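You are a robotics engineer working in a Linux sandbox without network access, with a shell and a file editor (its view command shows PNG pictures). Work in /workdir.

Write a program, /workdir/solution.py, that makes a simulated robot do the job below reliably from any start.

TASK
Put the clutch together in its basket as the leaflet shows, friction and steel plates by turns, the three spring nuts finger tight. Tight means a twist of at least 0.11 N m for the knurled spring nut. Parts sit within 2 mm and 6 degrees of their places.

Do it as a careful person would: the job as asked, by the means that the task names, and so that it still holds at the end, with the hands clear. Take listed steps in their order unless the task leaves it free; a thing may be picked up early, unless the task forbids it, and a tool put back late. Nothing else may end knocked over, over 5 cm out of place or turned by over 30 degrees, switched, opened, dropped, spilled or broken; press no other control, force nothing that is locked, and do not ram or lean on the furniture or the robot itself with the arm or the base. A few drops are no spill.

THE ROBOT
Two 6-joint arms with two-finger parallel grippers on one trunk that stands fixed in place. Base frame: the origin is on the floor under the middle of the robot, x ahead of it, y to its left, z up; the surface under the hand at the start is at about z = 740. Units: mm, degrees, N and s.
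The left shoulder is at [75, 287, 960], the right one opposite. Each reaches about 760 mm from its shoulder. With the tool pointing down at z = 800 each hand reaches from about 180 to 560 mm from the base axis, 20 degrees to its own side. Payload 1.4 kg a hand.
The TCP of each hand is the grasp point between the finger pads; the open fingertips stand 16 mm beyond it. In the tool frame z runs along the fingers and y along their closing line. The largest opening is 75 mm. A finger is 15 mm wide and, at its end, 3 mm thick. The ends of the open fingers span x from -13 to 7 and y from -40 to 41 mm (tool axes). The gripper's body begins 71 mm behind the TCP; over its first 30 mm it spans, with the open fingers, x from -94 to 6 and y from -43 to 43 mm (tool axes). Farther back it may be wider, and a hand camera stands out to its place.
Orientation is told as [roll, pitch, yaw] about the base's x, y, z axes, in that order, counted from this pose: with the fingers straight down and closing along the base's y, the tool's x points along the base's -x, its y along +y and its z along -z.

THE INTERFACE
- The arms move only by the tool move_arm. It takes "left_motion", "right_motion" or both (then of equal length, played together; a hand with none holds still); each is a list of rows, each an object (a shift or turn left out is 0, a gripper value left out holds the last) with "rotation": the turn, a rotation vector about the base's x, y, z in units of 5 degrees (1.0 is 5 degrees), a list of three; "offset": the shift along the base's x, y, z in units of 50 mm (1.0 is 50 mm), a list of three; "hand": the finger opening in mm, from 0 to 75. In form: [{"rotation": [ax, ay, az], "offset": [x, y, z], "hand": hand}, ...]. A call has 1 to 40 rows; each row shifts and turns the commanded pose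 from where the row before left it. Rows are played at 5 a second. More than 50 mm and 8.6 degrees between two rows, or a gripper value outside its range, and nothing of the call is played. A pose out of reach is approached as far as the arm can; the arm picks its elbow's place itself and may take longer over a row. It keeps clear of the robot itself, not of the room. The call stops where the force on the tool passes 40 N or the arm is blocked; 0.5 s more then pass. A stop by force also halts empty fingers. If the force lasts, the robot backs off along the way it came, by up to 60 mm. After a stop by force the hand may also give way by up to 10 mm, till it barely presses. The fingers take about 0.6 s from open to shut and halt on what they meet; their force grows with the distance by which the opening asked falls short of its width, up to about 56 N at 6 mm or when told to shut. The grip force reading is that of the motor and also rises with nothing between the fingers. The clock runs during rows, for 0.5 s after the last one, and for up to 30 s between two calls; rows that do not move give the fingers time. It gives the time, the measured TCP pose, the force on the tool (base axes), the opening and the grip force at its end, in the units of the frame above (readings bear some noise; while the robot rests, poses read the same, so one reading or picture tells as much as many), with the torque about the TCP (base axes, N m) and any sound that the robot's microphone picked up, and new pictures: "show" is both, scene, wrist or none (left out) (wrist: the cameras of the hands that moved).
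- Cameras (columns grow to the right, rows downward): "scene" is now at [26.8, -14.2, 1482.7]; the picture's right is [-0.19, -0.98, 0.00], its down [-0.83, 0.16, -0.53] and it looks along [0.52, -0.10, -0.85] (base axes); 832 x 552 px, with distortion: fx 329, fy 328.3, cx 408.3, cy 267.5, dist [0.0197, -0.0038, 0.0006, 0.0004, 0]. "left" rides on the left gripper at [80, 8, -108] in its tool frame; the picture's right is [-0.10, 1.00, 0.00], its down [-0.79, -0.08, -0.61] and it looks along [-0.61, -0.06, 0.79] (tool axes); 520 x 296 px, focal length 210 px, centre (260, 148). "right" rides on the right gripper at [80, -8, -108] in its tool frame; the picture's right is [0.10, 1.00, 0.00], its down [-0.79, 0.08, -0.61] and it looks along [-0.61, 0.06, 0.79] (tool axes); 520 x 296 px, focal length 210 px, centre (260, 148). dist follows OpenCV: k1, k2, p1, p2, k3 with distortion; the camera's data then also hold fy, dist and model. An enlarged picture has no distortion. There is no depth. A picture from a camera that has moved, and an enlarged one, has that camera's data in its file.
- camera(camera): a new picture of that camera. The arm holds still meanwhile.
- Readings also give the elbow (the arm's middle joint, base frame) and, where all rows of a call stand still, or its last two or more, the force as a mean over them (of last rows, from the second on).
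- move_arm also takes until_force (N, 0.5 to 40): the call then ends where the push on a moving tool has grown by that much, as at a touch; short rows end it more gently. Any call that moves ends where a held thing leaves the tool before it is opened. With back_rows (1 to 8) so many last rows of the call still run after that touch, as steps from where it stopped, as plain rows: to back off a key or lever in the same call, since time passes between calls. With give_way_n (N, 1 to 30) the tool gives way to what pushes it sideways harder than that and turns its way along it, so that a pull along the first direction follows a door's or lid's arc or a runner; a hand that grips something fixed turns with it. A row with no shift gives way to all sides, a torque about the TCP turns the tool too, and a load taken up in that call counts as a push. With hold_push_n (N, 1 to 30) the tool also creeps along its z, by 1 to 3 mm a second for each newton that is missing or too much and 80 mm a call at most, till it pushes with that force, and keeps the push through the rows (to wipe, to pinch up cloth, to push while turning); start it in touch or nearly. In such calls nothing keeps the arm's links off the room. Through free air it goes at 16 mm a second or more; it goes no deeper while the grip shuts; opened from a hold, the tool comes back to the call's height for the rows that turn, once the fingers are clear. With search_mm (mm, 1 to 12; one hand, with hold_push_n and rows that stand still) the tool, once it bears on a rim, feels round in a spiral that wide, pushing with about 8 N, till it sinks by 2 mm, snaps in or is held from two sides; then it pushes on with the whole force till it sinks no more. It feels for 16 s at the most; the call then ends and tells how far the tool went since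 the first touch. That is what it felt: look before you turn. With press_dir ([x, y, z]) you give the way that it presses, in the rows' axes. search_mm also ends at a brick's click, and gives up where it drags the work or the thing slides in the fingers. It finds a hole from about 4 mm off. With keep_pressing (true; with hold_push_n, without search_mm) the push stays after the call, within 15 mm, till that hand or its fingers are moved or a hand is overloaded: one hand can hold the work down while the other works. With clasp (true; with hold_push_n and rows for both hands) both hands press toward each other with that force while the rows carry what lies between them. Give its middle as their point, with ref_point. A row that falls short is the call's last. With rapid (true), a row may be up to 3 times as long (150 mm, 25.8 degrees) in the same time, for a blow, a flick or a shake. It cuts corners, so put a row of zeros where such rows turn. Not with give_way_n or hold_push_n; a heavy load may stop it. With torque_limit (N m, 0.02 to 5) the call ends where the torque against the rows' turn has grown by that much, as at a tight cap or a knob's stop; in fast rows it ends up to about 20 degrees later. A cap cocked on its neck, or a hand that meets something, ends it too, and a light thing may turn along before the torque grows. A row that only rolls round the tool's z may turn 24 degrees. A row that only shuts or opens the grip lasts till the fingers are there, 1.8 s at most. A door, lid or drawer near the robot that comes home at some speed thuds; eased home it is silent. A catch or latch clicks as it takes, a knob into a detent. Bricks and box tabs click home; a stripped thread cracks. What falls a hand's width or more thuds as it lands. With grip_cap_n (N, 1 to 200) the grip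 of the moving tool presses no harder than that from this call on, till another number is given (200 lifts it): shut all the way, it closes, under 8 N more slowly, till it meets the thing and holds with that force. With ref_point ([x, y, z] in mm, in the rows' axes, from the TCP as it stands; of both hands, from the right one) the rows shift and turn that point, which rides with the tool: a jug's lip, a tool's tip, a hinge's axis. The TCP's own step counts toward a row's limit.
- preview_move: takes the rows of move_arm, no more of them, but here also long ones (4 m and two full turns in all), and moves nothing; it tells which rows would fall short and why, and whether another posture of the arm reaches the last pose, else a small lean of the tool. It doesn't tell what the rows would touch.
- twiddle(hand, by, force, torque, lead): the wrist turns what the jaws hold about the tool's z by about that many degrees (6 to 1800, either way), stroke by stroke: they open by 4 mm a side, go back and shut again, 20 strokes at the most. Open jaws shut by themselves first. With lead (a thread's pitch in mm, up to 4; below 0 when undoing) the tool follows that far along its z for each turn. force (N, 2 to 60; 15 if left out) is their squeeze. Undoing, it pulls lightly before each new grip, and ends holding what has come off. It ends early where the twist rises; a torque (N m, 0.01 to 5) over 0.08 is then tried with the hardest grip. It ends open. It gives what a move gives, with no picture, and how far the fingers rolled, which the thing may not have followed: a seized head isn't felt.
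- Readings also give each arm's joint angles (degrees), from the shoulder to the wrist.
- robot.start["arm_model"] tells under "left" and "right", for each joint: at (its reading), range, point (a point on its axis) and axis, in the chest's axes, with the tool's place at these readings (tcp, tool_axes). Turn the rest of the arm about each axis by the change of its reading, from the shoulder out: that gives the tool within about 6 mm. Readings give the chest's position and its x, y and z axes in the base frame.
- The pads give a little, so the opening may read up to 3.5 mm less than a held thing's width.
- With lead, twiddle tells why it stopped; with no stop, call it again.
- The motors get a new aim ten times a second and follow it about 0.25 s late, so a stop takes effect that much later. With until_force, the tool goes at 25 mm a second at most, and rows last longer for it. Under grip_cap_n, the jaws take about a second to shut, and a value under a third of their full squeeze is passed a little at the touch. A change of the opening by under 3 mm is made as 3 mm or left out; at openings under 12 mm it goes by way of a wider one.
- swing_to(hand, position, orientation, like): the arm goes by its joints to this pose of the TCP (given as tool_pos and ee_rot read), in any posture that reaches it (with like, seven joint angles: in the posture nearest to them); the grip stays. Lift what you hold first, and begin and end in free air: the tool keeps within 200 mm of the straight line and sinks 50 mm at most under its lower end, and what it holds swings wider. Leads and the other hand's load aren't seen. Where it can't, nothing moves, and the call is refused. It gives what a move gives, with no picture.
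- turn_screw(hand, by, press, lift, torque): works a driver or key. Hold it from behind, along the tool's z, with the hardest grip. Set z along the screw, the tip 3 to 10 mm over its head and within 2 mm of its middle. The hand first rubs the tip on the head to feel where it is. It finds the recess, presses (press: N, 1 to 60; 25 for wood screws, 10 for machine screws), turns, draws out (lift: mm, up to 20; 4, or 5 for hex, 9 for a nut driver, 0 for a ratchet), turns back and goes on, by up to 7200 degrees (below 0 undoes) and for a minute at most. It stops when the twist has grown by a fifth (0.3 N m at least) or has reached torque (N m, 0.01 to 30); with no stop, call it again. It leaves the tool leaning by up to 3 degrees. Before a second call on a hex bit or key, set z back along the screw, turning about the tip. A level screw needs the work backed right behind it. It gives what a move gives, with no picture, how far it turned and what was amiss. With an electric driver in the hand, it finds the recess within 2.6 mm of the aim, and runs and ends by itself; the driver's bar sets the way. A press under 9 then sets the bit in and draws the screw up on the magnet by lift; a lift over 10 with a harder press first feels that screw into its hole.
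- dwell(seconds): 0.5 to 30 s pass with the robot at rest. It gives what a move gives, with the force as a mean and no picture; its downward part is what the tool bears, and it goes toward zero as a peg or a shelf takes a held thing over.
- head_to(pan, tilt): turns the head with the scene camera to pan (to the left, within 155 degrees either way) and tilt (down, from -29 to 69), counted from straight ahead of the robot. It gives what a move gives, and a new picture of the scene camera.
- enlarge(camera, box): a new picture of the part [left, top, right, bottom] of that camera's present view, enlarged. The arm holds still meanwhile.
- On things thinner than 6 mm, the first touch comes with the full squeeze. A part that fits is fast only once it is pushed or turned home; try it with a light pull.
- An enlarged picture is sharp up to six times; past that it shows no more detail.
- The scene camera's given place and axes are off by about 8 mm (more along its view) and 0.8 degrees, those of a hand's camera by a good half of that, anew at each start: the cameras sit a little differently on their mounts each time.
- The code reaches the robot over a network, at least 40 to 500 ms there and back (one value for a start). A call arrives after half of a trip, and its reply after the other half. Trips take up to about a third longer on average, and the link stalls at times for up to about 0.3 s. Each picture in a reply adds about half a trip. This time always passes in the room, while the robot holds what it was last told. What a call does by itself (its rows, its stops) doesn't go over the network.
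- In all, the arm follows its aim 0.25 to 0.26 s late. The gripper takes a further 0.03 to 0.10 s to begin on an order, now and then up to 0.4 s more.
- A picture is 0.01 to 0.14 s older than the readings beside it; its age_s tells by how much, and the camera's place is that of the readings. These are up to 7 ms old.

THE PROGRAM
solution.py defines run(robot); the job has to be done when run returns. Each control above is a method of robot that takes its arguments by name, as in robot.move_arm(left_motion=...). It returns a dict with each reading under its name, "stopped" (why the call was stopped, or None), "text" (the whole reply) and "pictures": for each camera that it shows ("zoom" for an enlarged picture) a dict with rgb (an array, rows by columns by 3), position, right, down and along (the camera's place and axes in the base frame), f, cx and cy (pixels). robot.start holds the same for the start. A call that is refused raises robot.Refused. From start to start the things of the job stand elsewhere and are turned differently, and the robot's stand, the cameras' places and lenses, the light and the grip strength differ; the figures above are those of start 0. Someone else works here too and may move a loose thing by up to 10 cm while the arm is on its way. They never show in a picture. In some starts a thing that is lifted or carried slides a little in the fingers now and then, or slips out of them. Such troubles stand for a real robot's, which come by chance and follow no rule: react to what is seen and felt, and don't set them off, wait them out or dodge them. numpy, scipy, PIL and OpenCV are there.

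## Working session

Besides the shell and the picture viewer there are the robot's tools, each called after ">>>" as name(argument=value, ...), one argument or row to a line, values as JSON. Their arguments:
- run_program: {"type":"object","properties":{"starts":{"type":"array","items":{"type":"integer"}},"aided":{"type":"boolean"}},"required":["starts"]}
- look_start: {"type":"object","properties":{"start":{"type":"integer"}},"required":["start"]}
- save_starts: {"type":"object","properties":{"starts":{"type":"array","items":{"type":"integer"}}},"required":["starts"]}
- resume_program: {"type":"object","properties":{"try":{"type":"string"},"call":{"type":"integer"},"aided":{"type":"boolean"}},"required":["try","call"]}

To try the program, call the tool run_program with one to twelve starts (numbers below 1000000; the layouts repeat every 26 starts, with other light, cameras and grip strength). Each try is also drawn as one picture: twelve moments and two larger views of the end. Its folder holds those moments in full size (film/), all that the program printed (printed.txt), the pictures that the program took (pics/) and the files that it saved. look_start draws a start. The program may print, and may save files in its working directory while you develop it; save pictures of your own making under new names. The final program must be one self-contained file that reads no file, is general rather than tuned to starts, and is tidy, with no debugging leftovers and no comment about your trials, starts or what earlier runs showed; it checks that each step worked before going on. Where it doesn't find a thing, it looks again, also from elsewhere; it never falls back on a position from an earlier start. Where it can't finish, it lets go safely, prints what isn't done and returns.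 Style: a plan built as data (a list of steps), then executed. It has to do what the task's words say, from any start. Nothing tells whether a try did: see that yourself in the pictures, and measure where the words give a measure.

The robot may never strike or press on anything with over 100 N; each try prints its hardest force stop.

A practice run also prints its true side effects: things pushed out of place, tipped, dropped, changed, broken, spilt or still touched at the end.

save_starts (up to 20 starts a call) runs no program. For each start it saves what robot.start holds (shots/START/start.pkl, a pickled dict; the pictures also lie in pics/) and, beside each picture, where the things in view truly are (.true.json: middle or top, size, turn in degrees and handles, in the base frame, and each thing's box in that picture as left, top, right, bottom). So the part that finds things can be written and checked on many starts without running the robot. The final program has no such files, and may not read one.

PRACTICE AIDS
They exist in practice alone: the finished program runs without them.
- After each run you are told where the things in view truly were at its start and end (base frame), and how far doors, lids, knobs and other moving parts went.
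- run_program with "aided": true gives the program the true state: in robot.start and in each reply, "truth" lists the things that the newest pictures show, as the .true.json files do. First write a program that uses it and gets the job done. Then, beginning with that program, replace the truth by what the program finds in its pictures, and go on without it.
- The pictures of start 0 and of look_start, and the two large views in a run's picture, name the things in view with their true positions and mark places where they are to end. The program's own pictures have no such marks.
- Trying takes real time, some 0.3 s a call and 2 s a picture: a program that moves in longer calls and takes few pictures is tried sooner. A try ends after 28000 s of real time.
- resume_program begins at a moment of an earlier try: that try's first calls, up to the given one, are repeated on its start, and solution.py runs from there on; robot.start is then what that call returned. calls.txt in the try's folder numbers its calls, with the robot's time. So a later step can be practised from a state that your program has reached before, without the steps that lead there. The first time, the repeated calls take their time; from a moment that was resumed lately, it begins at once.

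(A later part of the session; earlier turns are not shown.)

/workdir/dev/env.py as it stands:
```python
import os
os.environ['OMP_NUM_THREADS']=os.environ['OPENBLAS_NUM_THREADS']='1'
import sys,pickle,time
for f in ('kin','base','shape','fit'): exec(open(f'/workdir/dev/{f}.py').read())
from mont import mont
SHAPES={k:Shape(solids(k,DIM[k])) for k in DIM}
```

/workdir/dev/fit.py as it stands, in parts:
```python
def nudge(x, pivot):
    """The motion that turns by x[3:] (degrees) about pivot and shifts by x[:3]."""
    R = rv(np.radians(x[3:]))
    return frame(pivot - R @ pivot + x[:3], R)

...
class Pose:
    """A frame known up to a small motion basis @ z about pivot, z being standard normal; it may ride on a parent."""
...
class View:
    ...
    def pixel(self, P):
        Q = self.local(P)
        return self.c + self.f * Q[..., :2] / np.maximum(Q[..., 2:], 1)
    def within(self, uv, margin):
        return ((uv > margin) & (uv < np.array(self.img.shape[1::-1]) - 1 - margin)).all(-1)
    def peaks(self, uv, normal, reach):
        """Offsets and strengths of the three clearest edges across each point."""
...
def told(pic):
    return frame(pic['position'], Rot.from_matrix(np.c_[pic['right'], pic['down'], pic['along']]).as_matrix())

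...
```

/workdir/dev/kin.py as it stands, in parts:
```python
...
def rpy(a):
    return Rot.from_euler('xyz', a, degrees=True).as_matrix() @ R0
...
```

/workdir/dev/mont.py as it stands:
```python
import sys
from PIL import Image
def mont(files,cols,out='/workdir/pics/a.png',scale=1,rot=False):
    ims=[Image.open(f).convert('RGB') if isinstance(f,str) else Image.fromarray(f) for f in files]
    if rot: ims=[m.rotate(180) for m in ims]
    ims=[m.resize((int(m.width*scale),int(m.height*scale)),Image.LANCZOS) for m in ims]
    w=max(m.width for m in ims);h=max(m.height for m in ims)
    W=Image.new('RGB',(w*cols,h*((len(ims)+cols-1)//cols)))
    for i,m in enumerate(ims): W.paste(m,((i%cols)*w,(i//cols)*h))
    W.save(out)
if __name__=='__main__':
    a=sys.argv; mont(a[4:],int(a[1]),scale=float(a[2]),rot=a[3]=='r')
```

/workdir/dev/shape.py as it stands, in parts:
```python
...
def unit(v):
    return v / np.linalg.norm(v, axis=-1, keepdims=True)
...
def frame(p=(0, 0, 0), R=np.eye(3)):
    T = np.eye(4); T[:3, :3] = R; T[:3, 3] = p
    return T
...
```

View /workdir/pics/a.png

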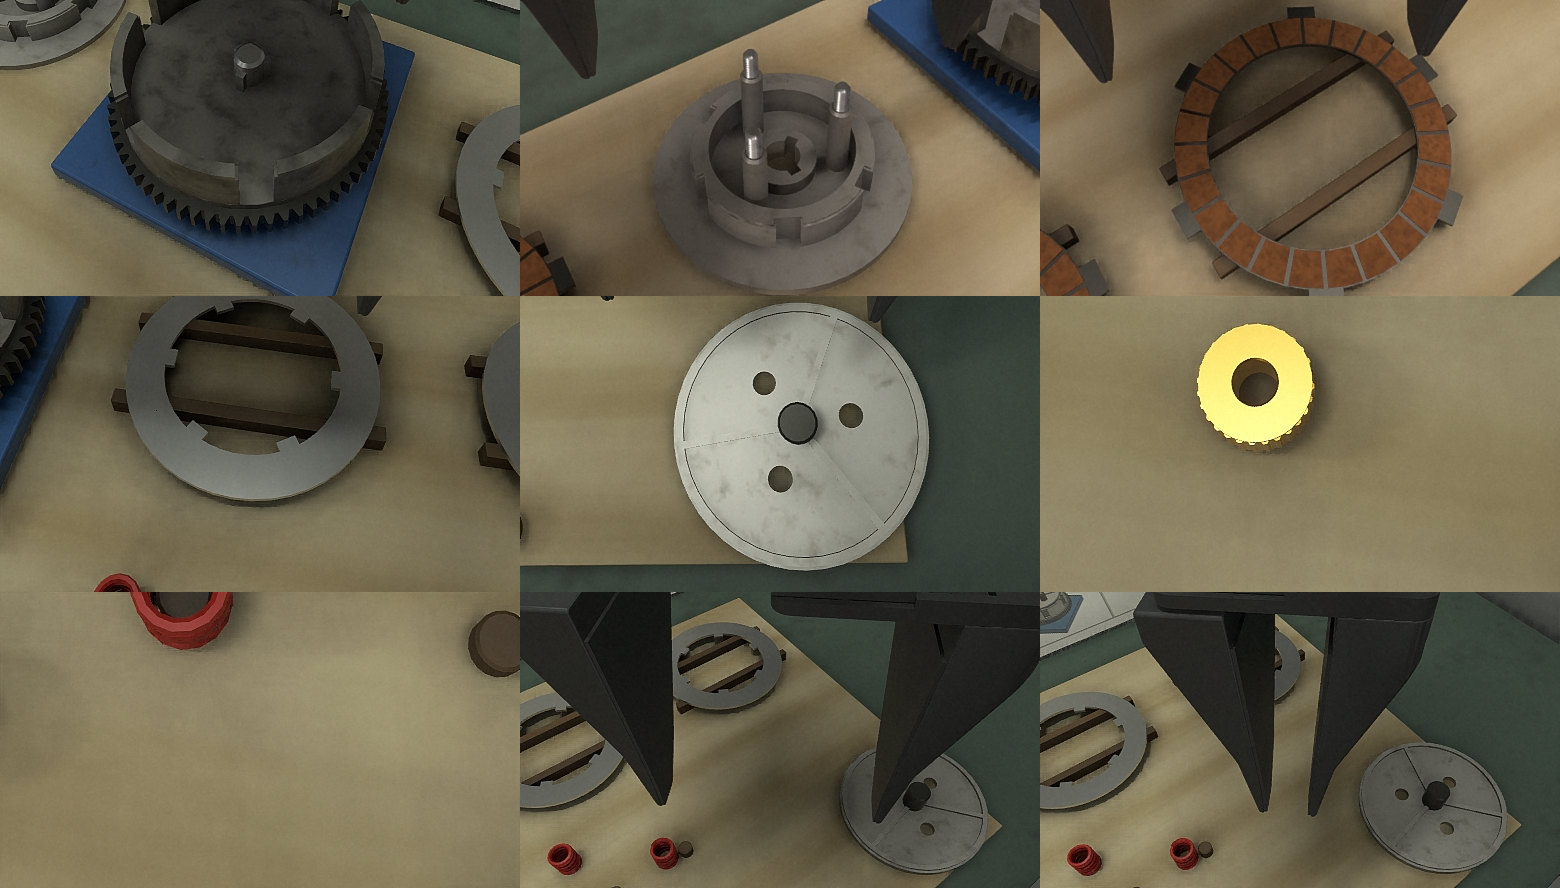

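View /workdir/runs/005_start4/s_all.png

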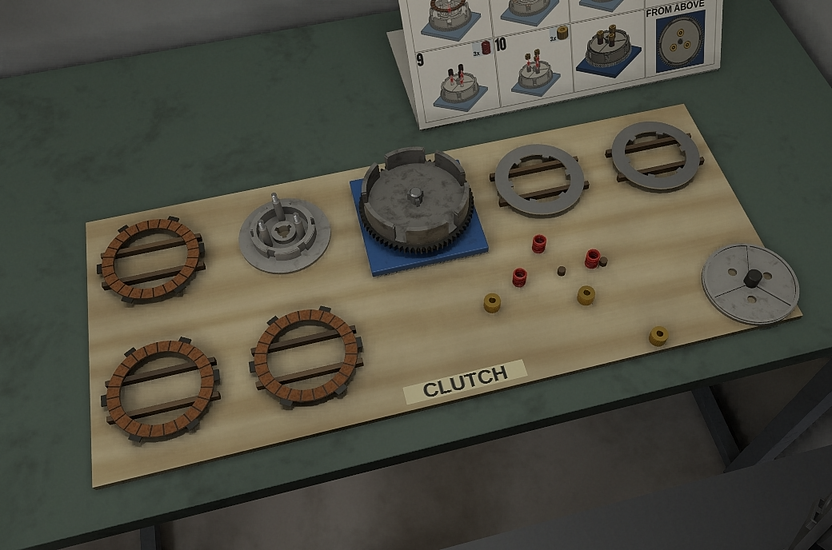

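```bash
cd /workdir && python - <<'E'
import numpy as np,pickle,cv2,sys
sys.path.insert(0,'dev')
from mont import mont
ims=[]
for n in ('own75','own30','own15','own0'):
    p=pickle.load(open(f'runs/006_start4/{n}.pkl','rb'));print(p['f'],p['cx'],p['cy'])
    ims.append((255*(p['rgb']/255.)**0.55).astype('u1'))
mont(ims,2,scale=1.7,rot=True)
ims=[]
for n in ('f0','f1','f2'):
    p=pickle.load(open(f'runs/006_start4/{n}.pkl','rb'));print(p['f'],p['cx'],p['cy'])
    ims.append((255*(p['rgb']/255.)**0.55).astype('u1'))
mont(ims,2,out='pics/b.png',scale=1.5)
E
```

```text
419.3 260.0 116.0
419.3 260.0 116.0
419.3 260.0 116.0
419.3 260.0 116.0
544.3 228.8 236.3
544.3 228.8 236.3
544.3 228.8 236.3
```

View /workdir/pics/a.png

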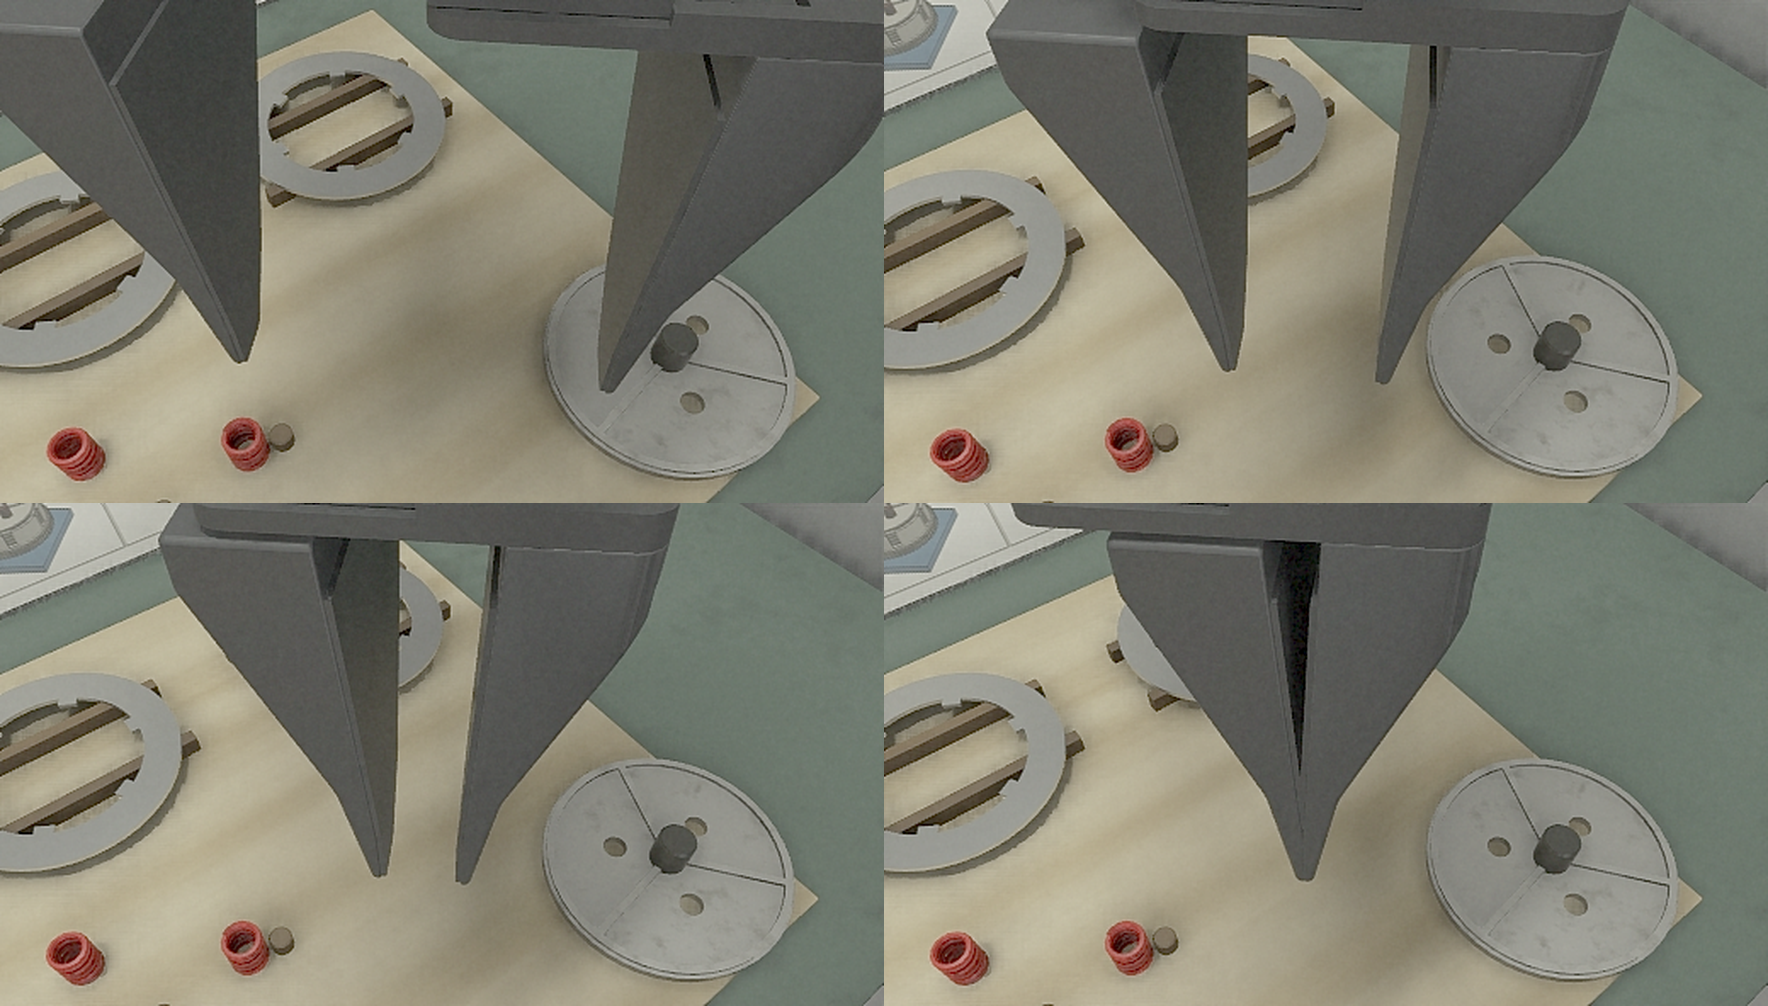

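View /workdir/pics/b.png

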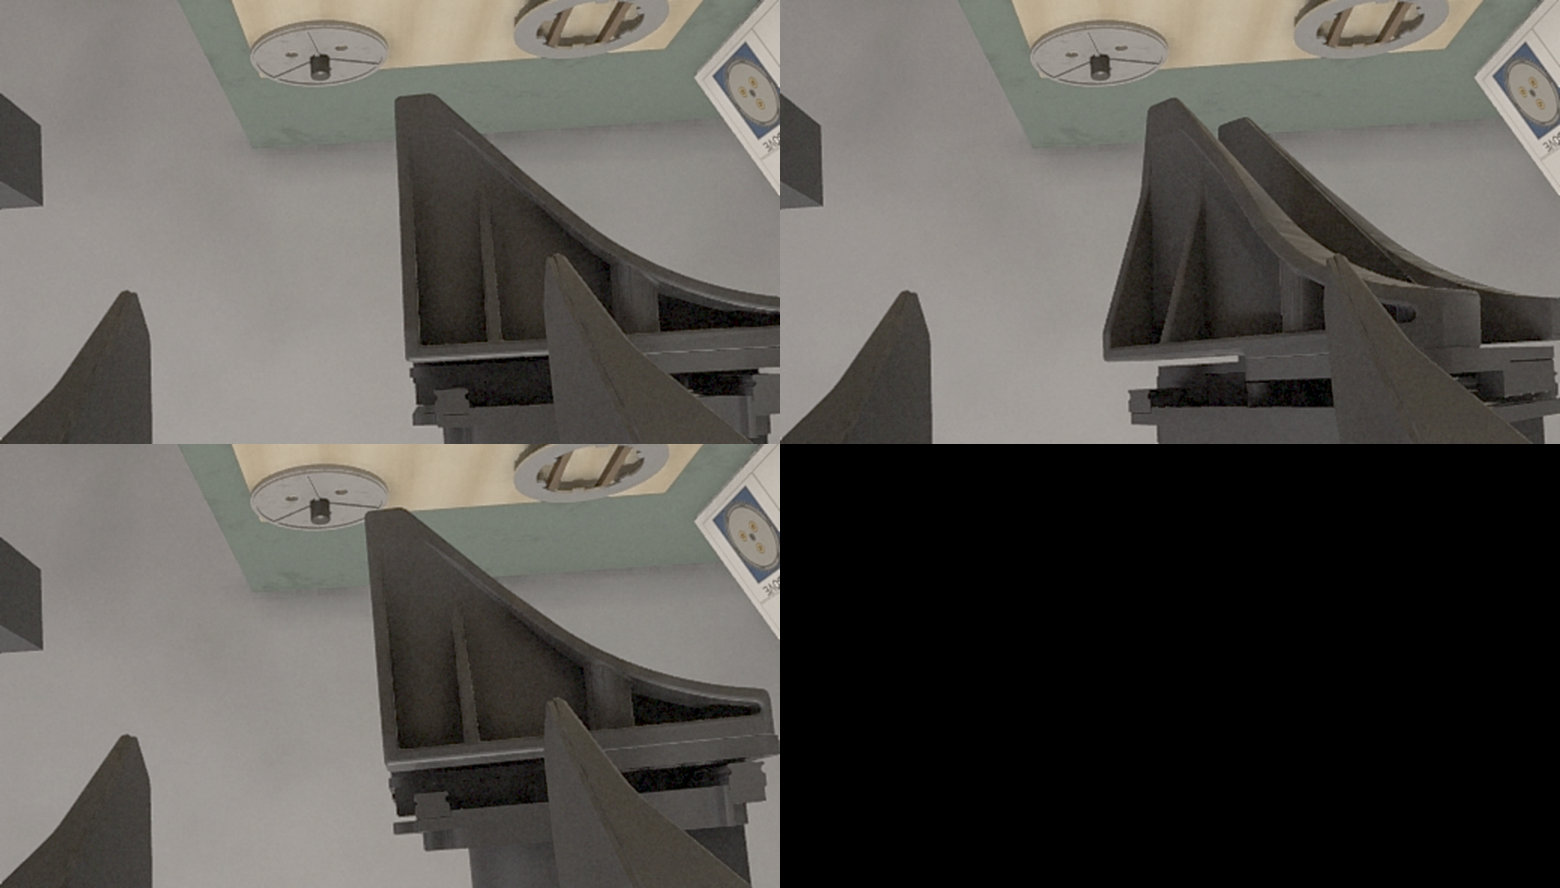

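```bash
cd /workdir && cat runs/008_start4/log.txt; head -c 1500 runs/008_start4/calls.txt
```

```text
joint 0 band -0.0693830062035552 0.13061699379644764
0.8  -0.3(0.4)  -1.0(0.2)  -0.2(0.1)  -0.1(0.2)   0.0(0.3)   0.3(0.0)
1  -0.3(0.3)  -0.4(0.1)   0.1(0.1)   0.3(0.3)   0.0(0.0)  -0.2(0.2)
1.2  -0.1(0.2)  -0.4(0.3)  -0.2(0.3)  -0.2(0.6)  -0.2(0.4)   1.1(0.2)
1.4   0.1(0.4)   0.2(0.0)  -0.8(0.1)   0.5(0.1)  -0.4(0.2)  -0.9(0.2)
1.7  -0.2(0.1)   0.2(0.1)  -0.9(0.5)  -0.8(0.8)  -1.0(0.4)   0.3(0.2)
2  -0.8(0.1)   0.2(0.5)   0.6(0.1)  -0.0(0.4)  -1.0(0.4)  -0.7(0.1)
2.5   0.0(0.1)  -0.1(0.2)   0.1(0.2)  -1.5(0.3)  -0.2(0.1)  -2.5(0.4)
3  -0.4(0.1)   0.4(0.3)   0.9(0.2)  -0.9(0.1)  -1.0(0.2)  -1.6(0.1)
joint 1 band -1.3495124249718558 1.1504875750281442
0.8  -0.8(1.7)  -0.2(0.5)   0.3(0.7)  -0.0(0.4)  -0.3(0.3)  -0.3(0.4)
1  -0.7(0.8)  -0.2(0.4)   0.1(0.4)   0.8(0.5)   0.2(0.3)   0.3(0.2)
1.2   0.2(0.4)  -0.1(0.5)  -1.5(0.7)  -0.6(0.5)   0.3(0.5)  -0.1(0.1)
1.4   2.5(0.7)   0.0(0.8)   1.5(1.2)  -0.5(0.7)   1.5(0.9)  -1.0(1.6)
1.7   3.8(1.0)   2.5(0.3)   0.7(1.3)  -2.0(0.9)  -2.2(0.8)   0.0(0.3)
2   3.9(1.4)   3.4(0.2)   3.0(0.9)  -5.0(0.8)  -3.5(0.7)  -3.2(0.5)
2.5   5.7(0.4)   8.4(0.4)   8.5(0.6)  -9.9(0.3)  -6.2(1.6)  -3.7(1.4)
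3  11.7(2.8)   8.4(1.1)   8.6(0.7)  -8.2(1.3)  -7.7(1.3)  -9.3(2.5)
joint 2 band -0.29367941732699876 0.5063205826729984
0.8   3.7(0.8)   1.5(1.0)   0.9(1.3)  -0.8(0.9)   0.4(0.3)   0.5(0.7)
1   0.4(0.7)  -0.5(0.7)   5.2(0.6)   0.4(0.4)   0.4(1.1)   0.4(0.4)
1.2   3.4(0.8)   3.6(0.8)   3.5(0.5)   0.4(0.9)   1.4(0.9)  -0.1(0.2)
1.4   1.1(0.3)   1.9(0.5)   1.8(0.6)   0.3(1.2)   0.5(0.4)   0.3(0.5)
1.7   6.5(0.5)   5.7(1.1)   7.4(0.8)   1.6(0.7)  -0.0(1.2)   0.1(1.2)
2   3.2(0.1)   5.8(1.4)   4.7(0.6)   0.3(1.6)   1.1(1.2)   0.5(0.3)
2.5   4.1(1.1)   2.8(0.2)   1.5(0.3)  -0.4(0.8)  -2.6(1.0)  -2.9(0.4)
3   4.7(0.9)   5.1(1.1)   3.5(0.2)  -2.6(0.3)  -1.6(0.5)  -1.2(0.4)
joint 3 band -0.2532720993559501 1.146727900644052
0.8   0.1(0.2)   2.0(0.4)   1.0(0.6)   0.5(0.8)   1.5(0.7)  -0.2(0.5)
1   1.5(0.2)   1.0(0.7)   1.2(0.6)   1.5(0.1)  -0.1(1.2)  -0.1(1.8)
1.2   2.1(0.4)   2.2(1.3)   1.7(1.2)   0.3(0.3)   0.0(0.4)  -1.3(0.7)
1.4   1.5(0.3)   2.4(0.9)   2.6(0.5)   0.3(0.4)  -0.1(0.3)  -0.3(0.3)
1.7   2.2(0.7)   2.3(0.6)   2.0(0.5)  -0.6(0.1)   0.1(0.7)   0.1(1.2)
2   3.9(0.9)   3.9(1.2)   1.1(0.5)  -1.9(0.7)   1.3(1.1)  -0.5(0.7)
2.5   2.7(1.3)   2.8(1.4)   3.6(1.3)   1.8(0.4)  -0.7(0.2)  -0.4(0.2)
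3   3.5(1.4)   3.0(1.4)   3.7(1.8)  -0.1(0.6)  -0.8(0.8)   0.1(0.6)
joint 4 band -0.584349359063566 0.3156506409364255
0.8  -0.4(0.3)   0.3(0.0)  -0.0(0.1)  -0.1(0.0)  -1.0(0.1)  -0.4(0.0)
1   0.1(0.0)   0.4(0.0)   0.3(0.0)   0.8(0.4)  -0.2(0.4)  -2.0(0.6)
1.2   0.8(0.6)   0.8(0.2)  -0.2(0.1)   0.1(0.2)   0.5(0.0)  -0.8(0.1)
1.4  -0.1(0.1)   0.2(0.1)  -0.2(0.1)  -0.0(0.1)  -0.9(0.5)   0.9(0.1)
1.7  -0.1(0.4)   0.4(0.5)   0.9(1.6)  -1.7(0.8)  -0.5(0.2)  -2.0(0.5)
2  -0.1(0.2)   1.2(0.5)   0.8(1.0)  -1.1(0.4)  -2.7(0.3)  -1.6(0.1)
2.5   1.3(0.2)  -0.0(0.2)   0.5(0.2)  -1.8(0.3)  -1.0(1.6)  -2.6(1.0)
3   3.1(0.3)   0.8(0.3)   0.4(0.0)  -2.8(0.1)  -1.1(0.3)  -2.6(0.3)
1 [570.9  35.6 895.5] [ 0.37 -1.45 -0.21  0.05  0.18  0.28]
1 [569.8  36.6 892.4] [ 0.37 -1.15 -0.31  0.35  0.48  0.28]
1 [570.   35.4 894.1] [ 0.47 -1.45 -0.11 -0.05  0.38  0.48]
1 [570.6  37.9 891.6] [ 0.27 -1.25  0.19 -0.15  0.38  0.18]
1 [572.6  37.  893.7] [ 0.17 -1.35 -0.01 -0.65  0.18  0.28]
1 [571.6  37.5 892.7] [ 0.27 -1.35  0.29 -0.65  0.48  0.18]
1 [569.7  38.1 892.9] [ 0.17 -1.45  0.09  0.25  0.18  0.18]
1 [570.8  36.1 894.6] [ 0.27 -1.45 -0.11 -0.15  0.18  0.38]
3 [570.6  37.6 892.8] [ 0.17 -1.25 -0.21  0.25  0.18  0.38]
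3 [571.7  38.4 892.7] [ 0.17 -1.05 -0.51  0.35  0.48  0.68]
3 [571.5  38.3 893.2] [ 0.07 -1.05 -0.81  0.75  0.18  0.38]
3 [570.7  37.6 892.2] [ 0.27 -1.05 -0.41  0.45  0.68  0.78]
3 [570.8  37.5 892.9] [ 0.27 -1.15 -0.41  0.35  0.68  0.48]
3 [570.2  38.  891.2] [ 0.27 -1.05 -0.21  0.35  0.38  0.48]
3 [572.   36.5 894.3] [ 0.27 -0.95 -1.01  0.55  0.48  0.38]
3 [572.   39.2 892.1] [-0.03 -1.05 -0.31  0.15  0.18  0.48]
1 2.0 s move_arm
2 3.1 s swing_to
3 4.3 s move_arm
4 5.4 s move_arm
5 6.6 s move_arm
6 7.8 s move_arm
7 8.9 s move_arm
8 10.1 s move_arm
9 11.3 s move_arm
10 12.5 s move_arm
11 13.6 s move_arm
12 14.8 s move_arm
13 16.0 s move_arm
14 17.2 s move_arm
15 18.3 s move_arm
16 19.5 s move_arm
17 20.7 s move_arm
18 21.9 s move_arm
19 23.0 s move_arm
20 24.2 s move_arm
21 25.4 s move_arm
22 26.5 s move_arm
23 27.7 s move_arm
24 28.9 s move_arm
25 30.0 s move_arm
26 31.2 s move_arm
27 32.4 s move_arm
28 33.5 s move_arm
29 34.7 s move_arm
30 35.9 s move_arm
31 37.0 s move_arm
32 38.2 s move_arm
33 39.4 s move_arm
34 40.6 s move_arm
35 41.7 s move_arm
36 42.9 s move_arm
37 44.1 s move_arm
38 45.2 s move_arm
39 46.4 s move_arm
40 47.6 s move_arm
41 48.8 s move_arm
42 49.9 s move_arm
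43 51.1 s move_arm
44 52.3 s move_arm
45 53.4 s move_arm
46 54.6 s move_arm
47 55.8 s move_arm
48 57.0 s move_arm
49 58.1 s move_arm
50 59.3 s move_arm
51 60.5 s move_arm
52 61.6 s move_arm
53 62.8 s move_arm
54 64.0 s move_arm
55 65.2 s move_arm
56 66.3 s move_arm
57 67.5 s move_arm
58 68.7 s move_arm
59 69.8 s move_arm
60 71.0 s move_arm
61 72.2 s move_arm
62 73.4 s move_arm
63 74.5 s move_arm
64 75.7 s move_arm
65 76.9 s move_arm
66 78.1 s move_arm
67 79.2 s move_arm
68 80.4 s move_arm
69 81.6 s move_arm
70 82.8 s move_arm
71 84.0 s move_arm
72 85.2 s move_arm
73 86.4 s move_arm
74 87.6 s move_arm
75 88.8 s move_arm
76 90.0 s move_arm
77 91.2 s move_arm
78 92.4 s move_arm
79 93.6 s move_arm
80 94.8 s move_
```

```bash
cd /workdir/dev && cat > fing.py <<'E'
exec(open('env.py').read())
from scipy.optimize import least_squares
pics=[pickle.load(open(f'../runs/006_start4/own{n}.pkl','rb')) for n in (75,30,15,0)]
W0=np.array([75,30,15,0.])
def mount(side):
    s=1 if side=='left' else -1
    return frame([80,8*s,-108],Rot.from_matrix(np.c_[[-.0995*s,.995,0],[-.7865,-.0787*s,-.6126],[-.6095,-.061*s,.7904]]).as_matrix())
s0=pickle.load(open('../shots/0/start.pkl','rb'))
for h in('left','right'):
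    print(inv(frame(s0[h+'_tool_pos'],rpy(s0[h+'_ee_rot'])))@told(s0['pictures'][h]).round(5), mount(h))
np.set_printoptions(precision=4)
for h in('left','right'):
    M=[inv(frame(s[h+'_tool_pos'],rpy(s[h+'_ee_rot'])))@told(s['pictures'][h]) for s in [pickle.load(open(f'../shots/{i}/start.pkl','rb')) for i in range(13)]]
    print(np.mean(M,0),np.std(M,0).max(0))
print([pickle.load(open(f'../shots/{i}/start.pkl','rb'))['pictures']['left']['f'] for i in range(13)])
E
python fing.py
```

```text
[[  -0.1    -0.79   -0.61   80.13]
 [   1.     -0.08   -0.06    7.19]
 [  -0.     -0.61    0.79 -108.45]
 [   0.      0.      0.      1.  ]] [[  -0.1    -0.79   -0.61   80.  ]
 [   1.     -0.08   -0.06    8.  ]
 [   0.     -0.61    0.79 -108.  ]
 [   0.      0.      0.      1.  ]]
[[   0.1    -0.79   -0.61   79.16]
 [   1.      0.08    0.06   -8.16]
 [  -0.     -0.61    0.79 -108.62]
 [   0.      0.      0.      1.  ]] [[   0.1    -0.79   -0.61   80.  ]
 [   1.      0.08    0.06   -8.  ]
 [  -0.     -0.61    0.79 -108.  ]
 [   0.      0.      0.      1.  ]]
[[  -0.0974   -0.787    -0.6093   79.9863]
 [   0.9952   -0.0773   -0.0594    7.3123]
 [  -0.0004   -0.6122    0.7907 -108.5892]
 [   0.        0.        0.        1.    ]] [0.0008 0.001  0.0009 0.1917]
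[[   0.0974   -0.7872   -0.609    79.2627]
 [   0.9952    0.0769    0.0598   -7.9449]
 [  -0.0002   -0.6119    0.7909 -108.4303]
 [   0.        0.        0.        1.    ]] [0.0009 0.0008 0.0008 0.1449]
[209.6, 209.6, 209.6, 209.6, 209.6, 209.6, 209.6, 209.6, 209.6, 209.6, 209.6, 209.6, 209.6]
```

```bash
cd /workdir/dev && cat > fing.py <<'E'
exec(open('env.py').read())
from scipy.optimize import least_squares
pics=[pickle.load(open(f'../runs/006_start4/own{n}.pkl','rb')) for n in (75,30,15,0)]
W0=np.array([75,30,15,0.])
s0=pickle.load(open('../shots/4/start.pkl','rb'))
M0=inv(frame(s0['right_tool_pos'],rpy(s0['right_ee_rot'])))@told(s0['pictures']['right'])
names='z1 o0 o1 o2 i1 i2 b0 b1 b2'.split()
P0=np.array([-11,2.3,7,27.5,1.7,4.7,-5,-29.3,-72]);SP=np.array([2,.5,1,3,1,2,1,2,6])
def un(x):
    return P0+SP*x[:9], M0@nudge(x[9:15]*[5,5,5,.5,.5,.5],np.zeros(3)), W0+x[15:19]*[.2,.3,.3,1]
def segs(p,w):
    z1,o0,o1,o2,i1,i2,b0,b1,b2=p;L=[]
    for s in(-1,1):
        V=lambda x,y,z:np.array([x,s*(w/2+y),z])
        L+=[(V(7,o0,16),V(7,o1,z1)),(V(7,o1,z1),V(7,o2,-59)),(V(7,0,16),V(7,o0,16))]
        if w>10 and not(s<0 and w<25): L+=[(V(b0,0,16),V(b1,i1,z1)),(V(b1,i1,z1),V((b1+b2)/2,(i1+i2)/2,(z1-59)/2)),(V(7,0,16),V(b0,0,16))]
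        if w>10 and not(s<0 and w<25) or s<0 and w>10: L+=[(V(7,0,16),V(7,i1,z1))]
    return L
def pts(x,k):
    p,M,w=un(x);out=[];tan=[]
    for (a,b),(c,d) in zip(segs(p,w[k]),segs(P0,W0[k])):
        n=max(2,int(np.linalg.norm(d-c)/1.0));t=(np.arange(n)+.5)/n
        out.append(a+np.outer(t,b-a));tan.append(np.tile(unit(b-a),(n,1)))
    v=views[k];v.pose=Pose(M);P=np.vstack(out);uv=v.pixel(P);t=v.pixel(P+.1*np.vstack(tan))-uv
    return uv,unit(t[:,::-1]*[1,-1])
views=[View(p) for p in pics]
def px(u,v,k): return np.array([520-(u-884*(k%2))/1.7,296-(v-503*(k//2))/1.7])-.5
man=[(0,1,(243,361)),(0,-1,(608,390)),(2,1,(380,876)),(2,-1,(462,882)),(1,1,(1230,371)),(1,-1,(1382,382))]
kink=[(2,1,(341,802)),(2,-1,(502,803)),(3,1,(1268,800)),(3,-1,(1338,803))]
def r0(x):
    p,M,w=un(x);views[0].pose=Pose(M)
    return np.r_[np.ravel([views[0].pixel(np.array([7,s*(w[k]/2+1.1),16]))-px(*u,k) for k,s,u in man]+[views[0].pixel(np.array([7,s*(w[k]/2+p[2]),p[0]]))-px(*u,k) for k,s,u in kink]),x]
x=least_squares(r0,np.zeros(19)).x;print(r0(x))
for sg in(5,4,3,2,2,1.5,1,1):
    m=[]
    for k in range(4):
        uv,n=pts(x,k);off,st=views[k].peaks(uv,n,int(2*sg+2));w=st/(st+3)*np.exp(-off**2/2/sg**2);j=w.argmax(1);e=np.arange(len(j))
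        m.append((uv+n*off[e,j][:,None],n,np.sqrt(w[e,j])*views[k].within(uv,3)))
    x=least_squares(lambda x:np.r_[np.concatenate([((pts(x,k)[0]-t)*n).sum(1)*w for k,(t,n,w) in enumerate(m)]),x],x).x
p,M,w=un(x);print(dict(zip(names,p.round(2))),w,M[:3,3],x[9:15])
ims=[]
for k in range(4):
    im=cv2.resize((255*(pics[k]['rgb']/255.)**.55).astype('u1'),None,fx=2,fy=2,interpolation=cv2.INTER_CUBIC)
    for u,v in ((pts(x,k)[0]+.5)*2-.5).round().astype(int):
        if 0<=u<1040 and 0<=v<592: im[v,u]=(0,255,255)
    ims.append(im[:,:][::-1,::-1][:480,:].copy())
mont(ims,2)
E
python fing.py
```

```text
[ 0.63 -0.97  0.19  0.2  -0.89  0.02 -0.85 -0.01 -0.34  0.37 -0.58  0.21  0.53  3.22  1.5  -2.59  0.03  0.29 -0.5  -0.8   0.43  0.   -0.05  0.    0.   -0.   -0.    0.    0.   -0.48 -0.74 -1.33  0.17
 -0.68  0.82 -0.09 -0.11  0.3  -1.  ]
{'z1': np.float64(-11.04), 'o0': np.float64(2.92), 'o1': np.float64(7.65), 'o2': np.float64(27.31), 'i1': np.float64(0.62), 'i2': np.float64(4.48), 'b0': np.float64(-5.09), 'b1': np.float64(-28.2), 'b2': np.float64(-74.69)} [75.06 29.65 14.62 -2.3 ] [  86.78  -11.76 -112.83] [-0.64 -0.68 -1.63  0.09 -0.25  0.09]
```

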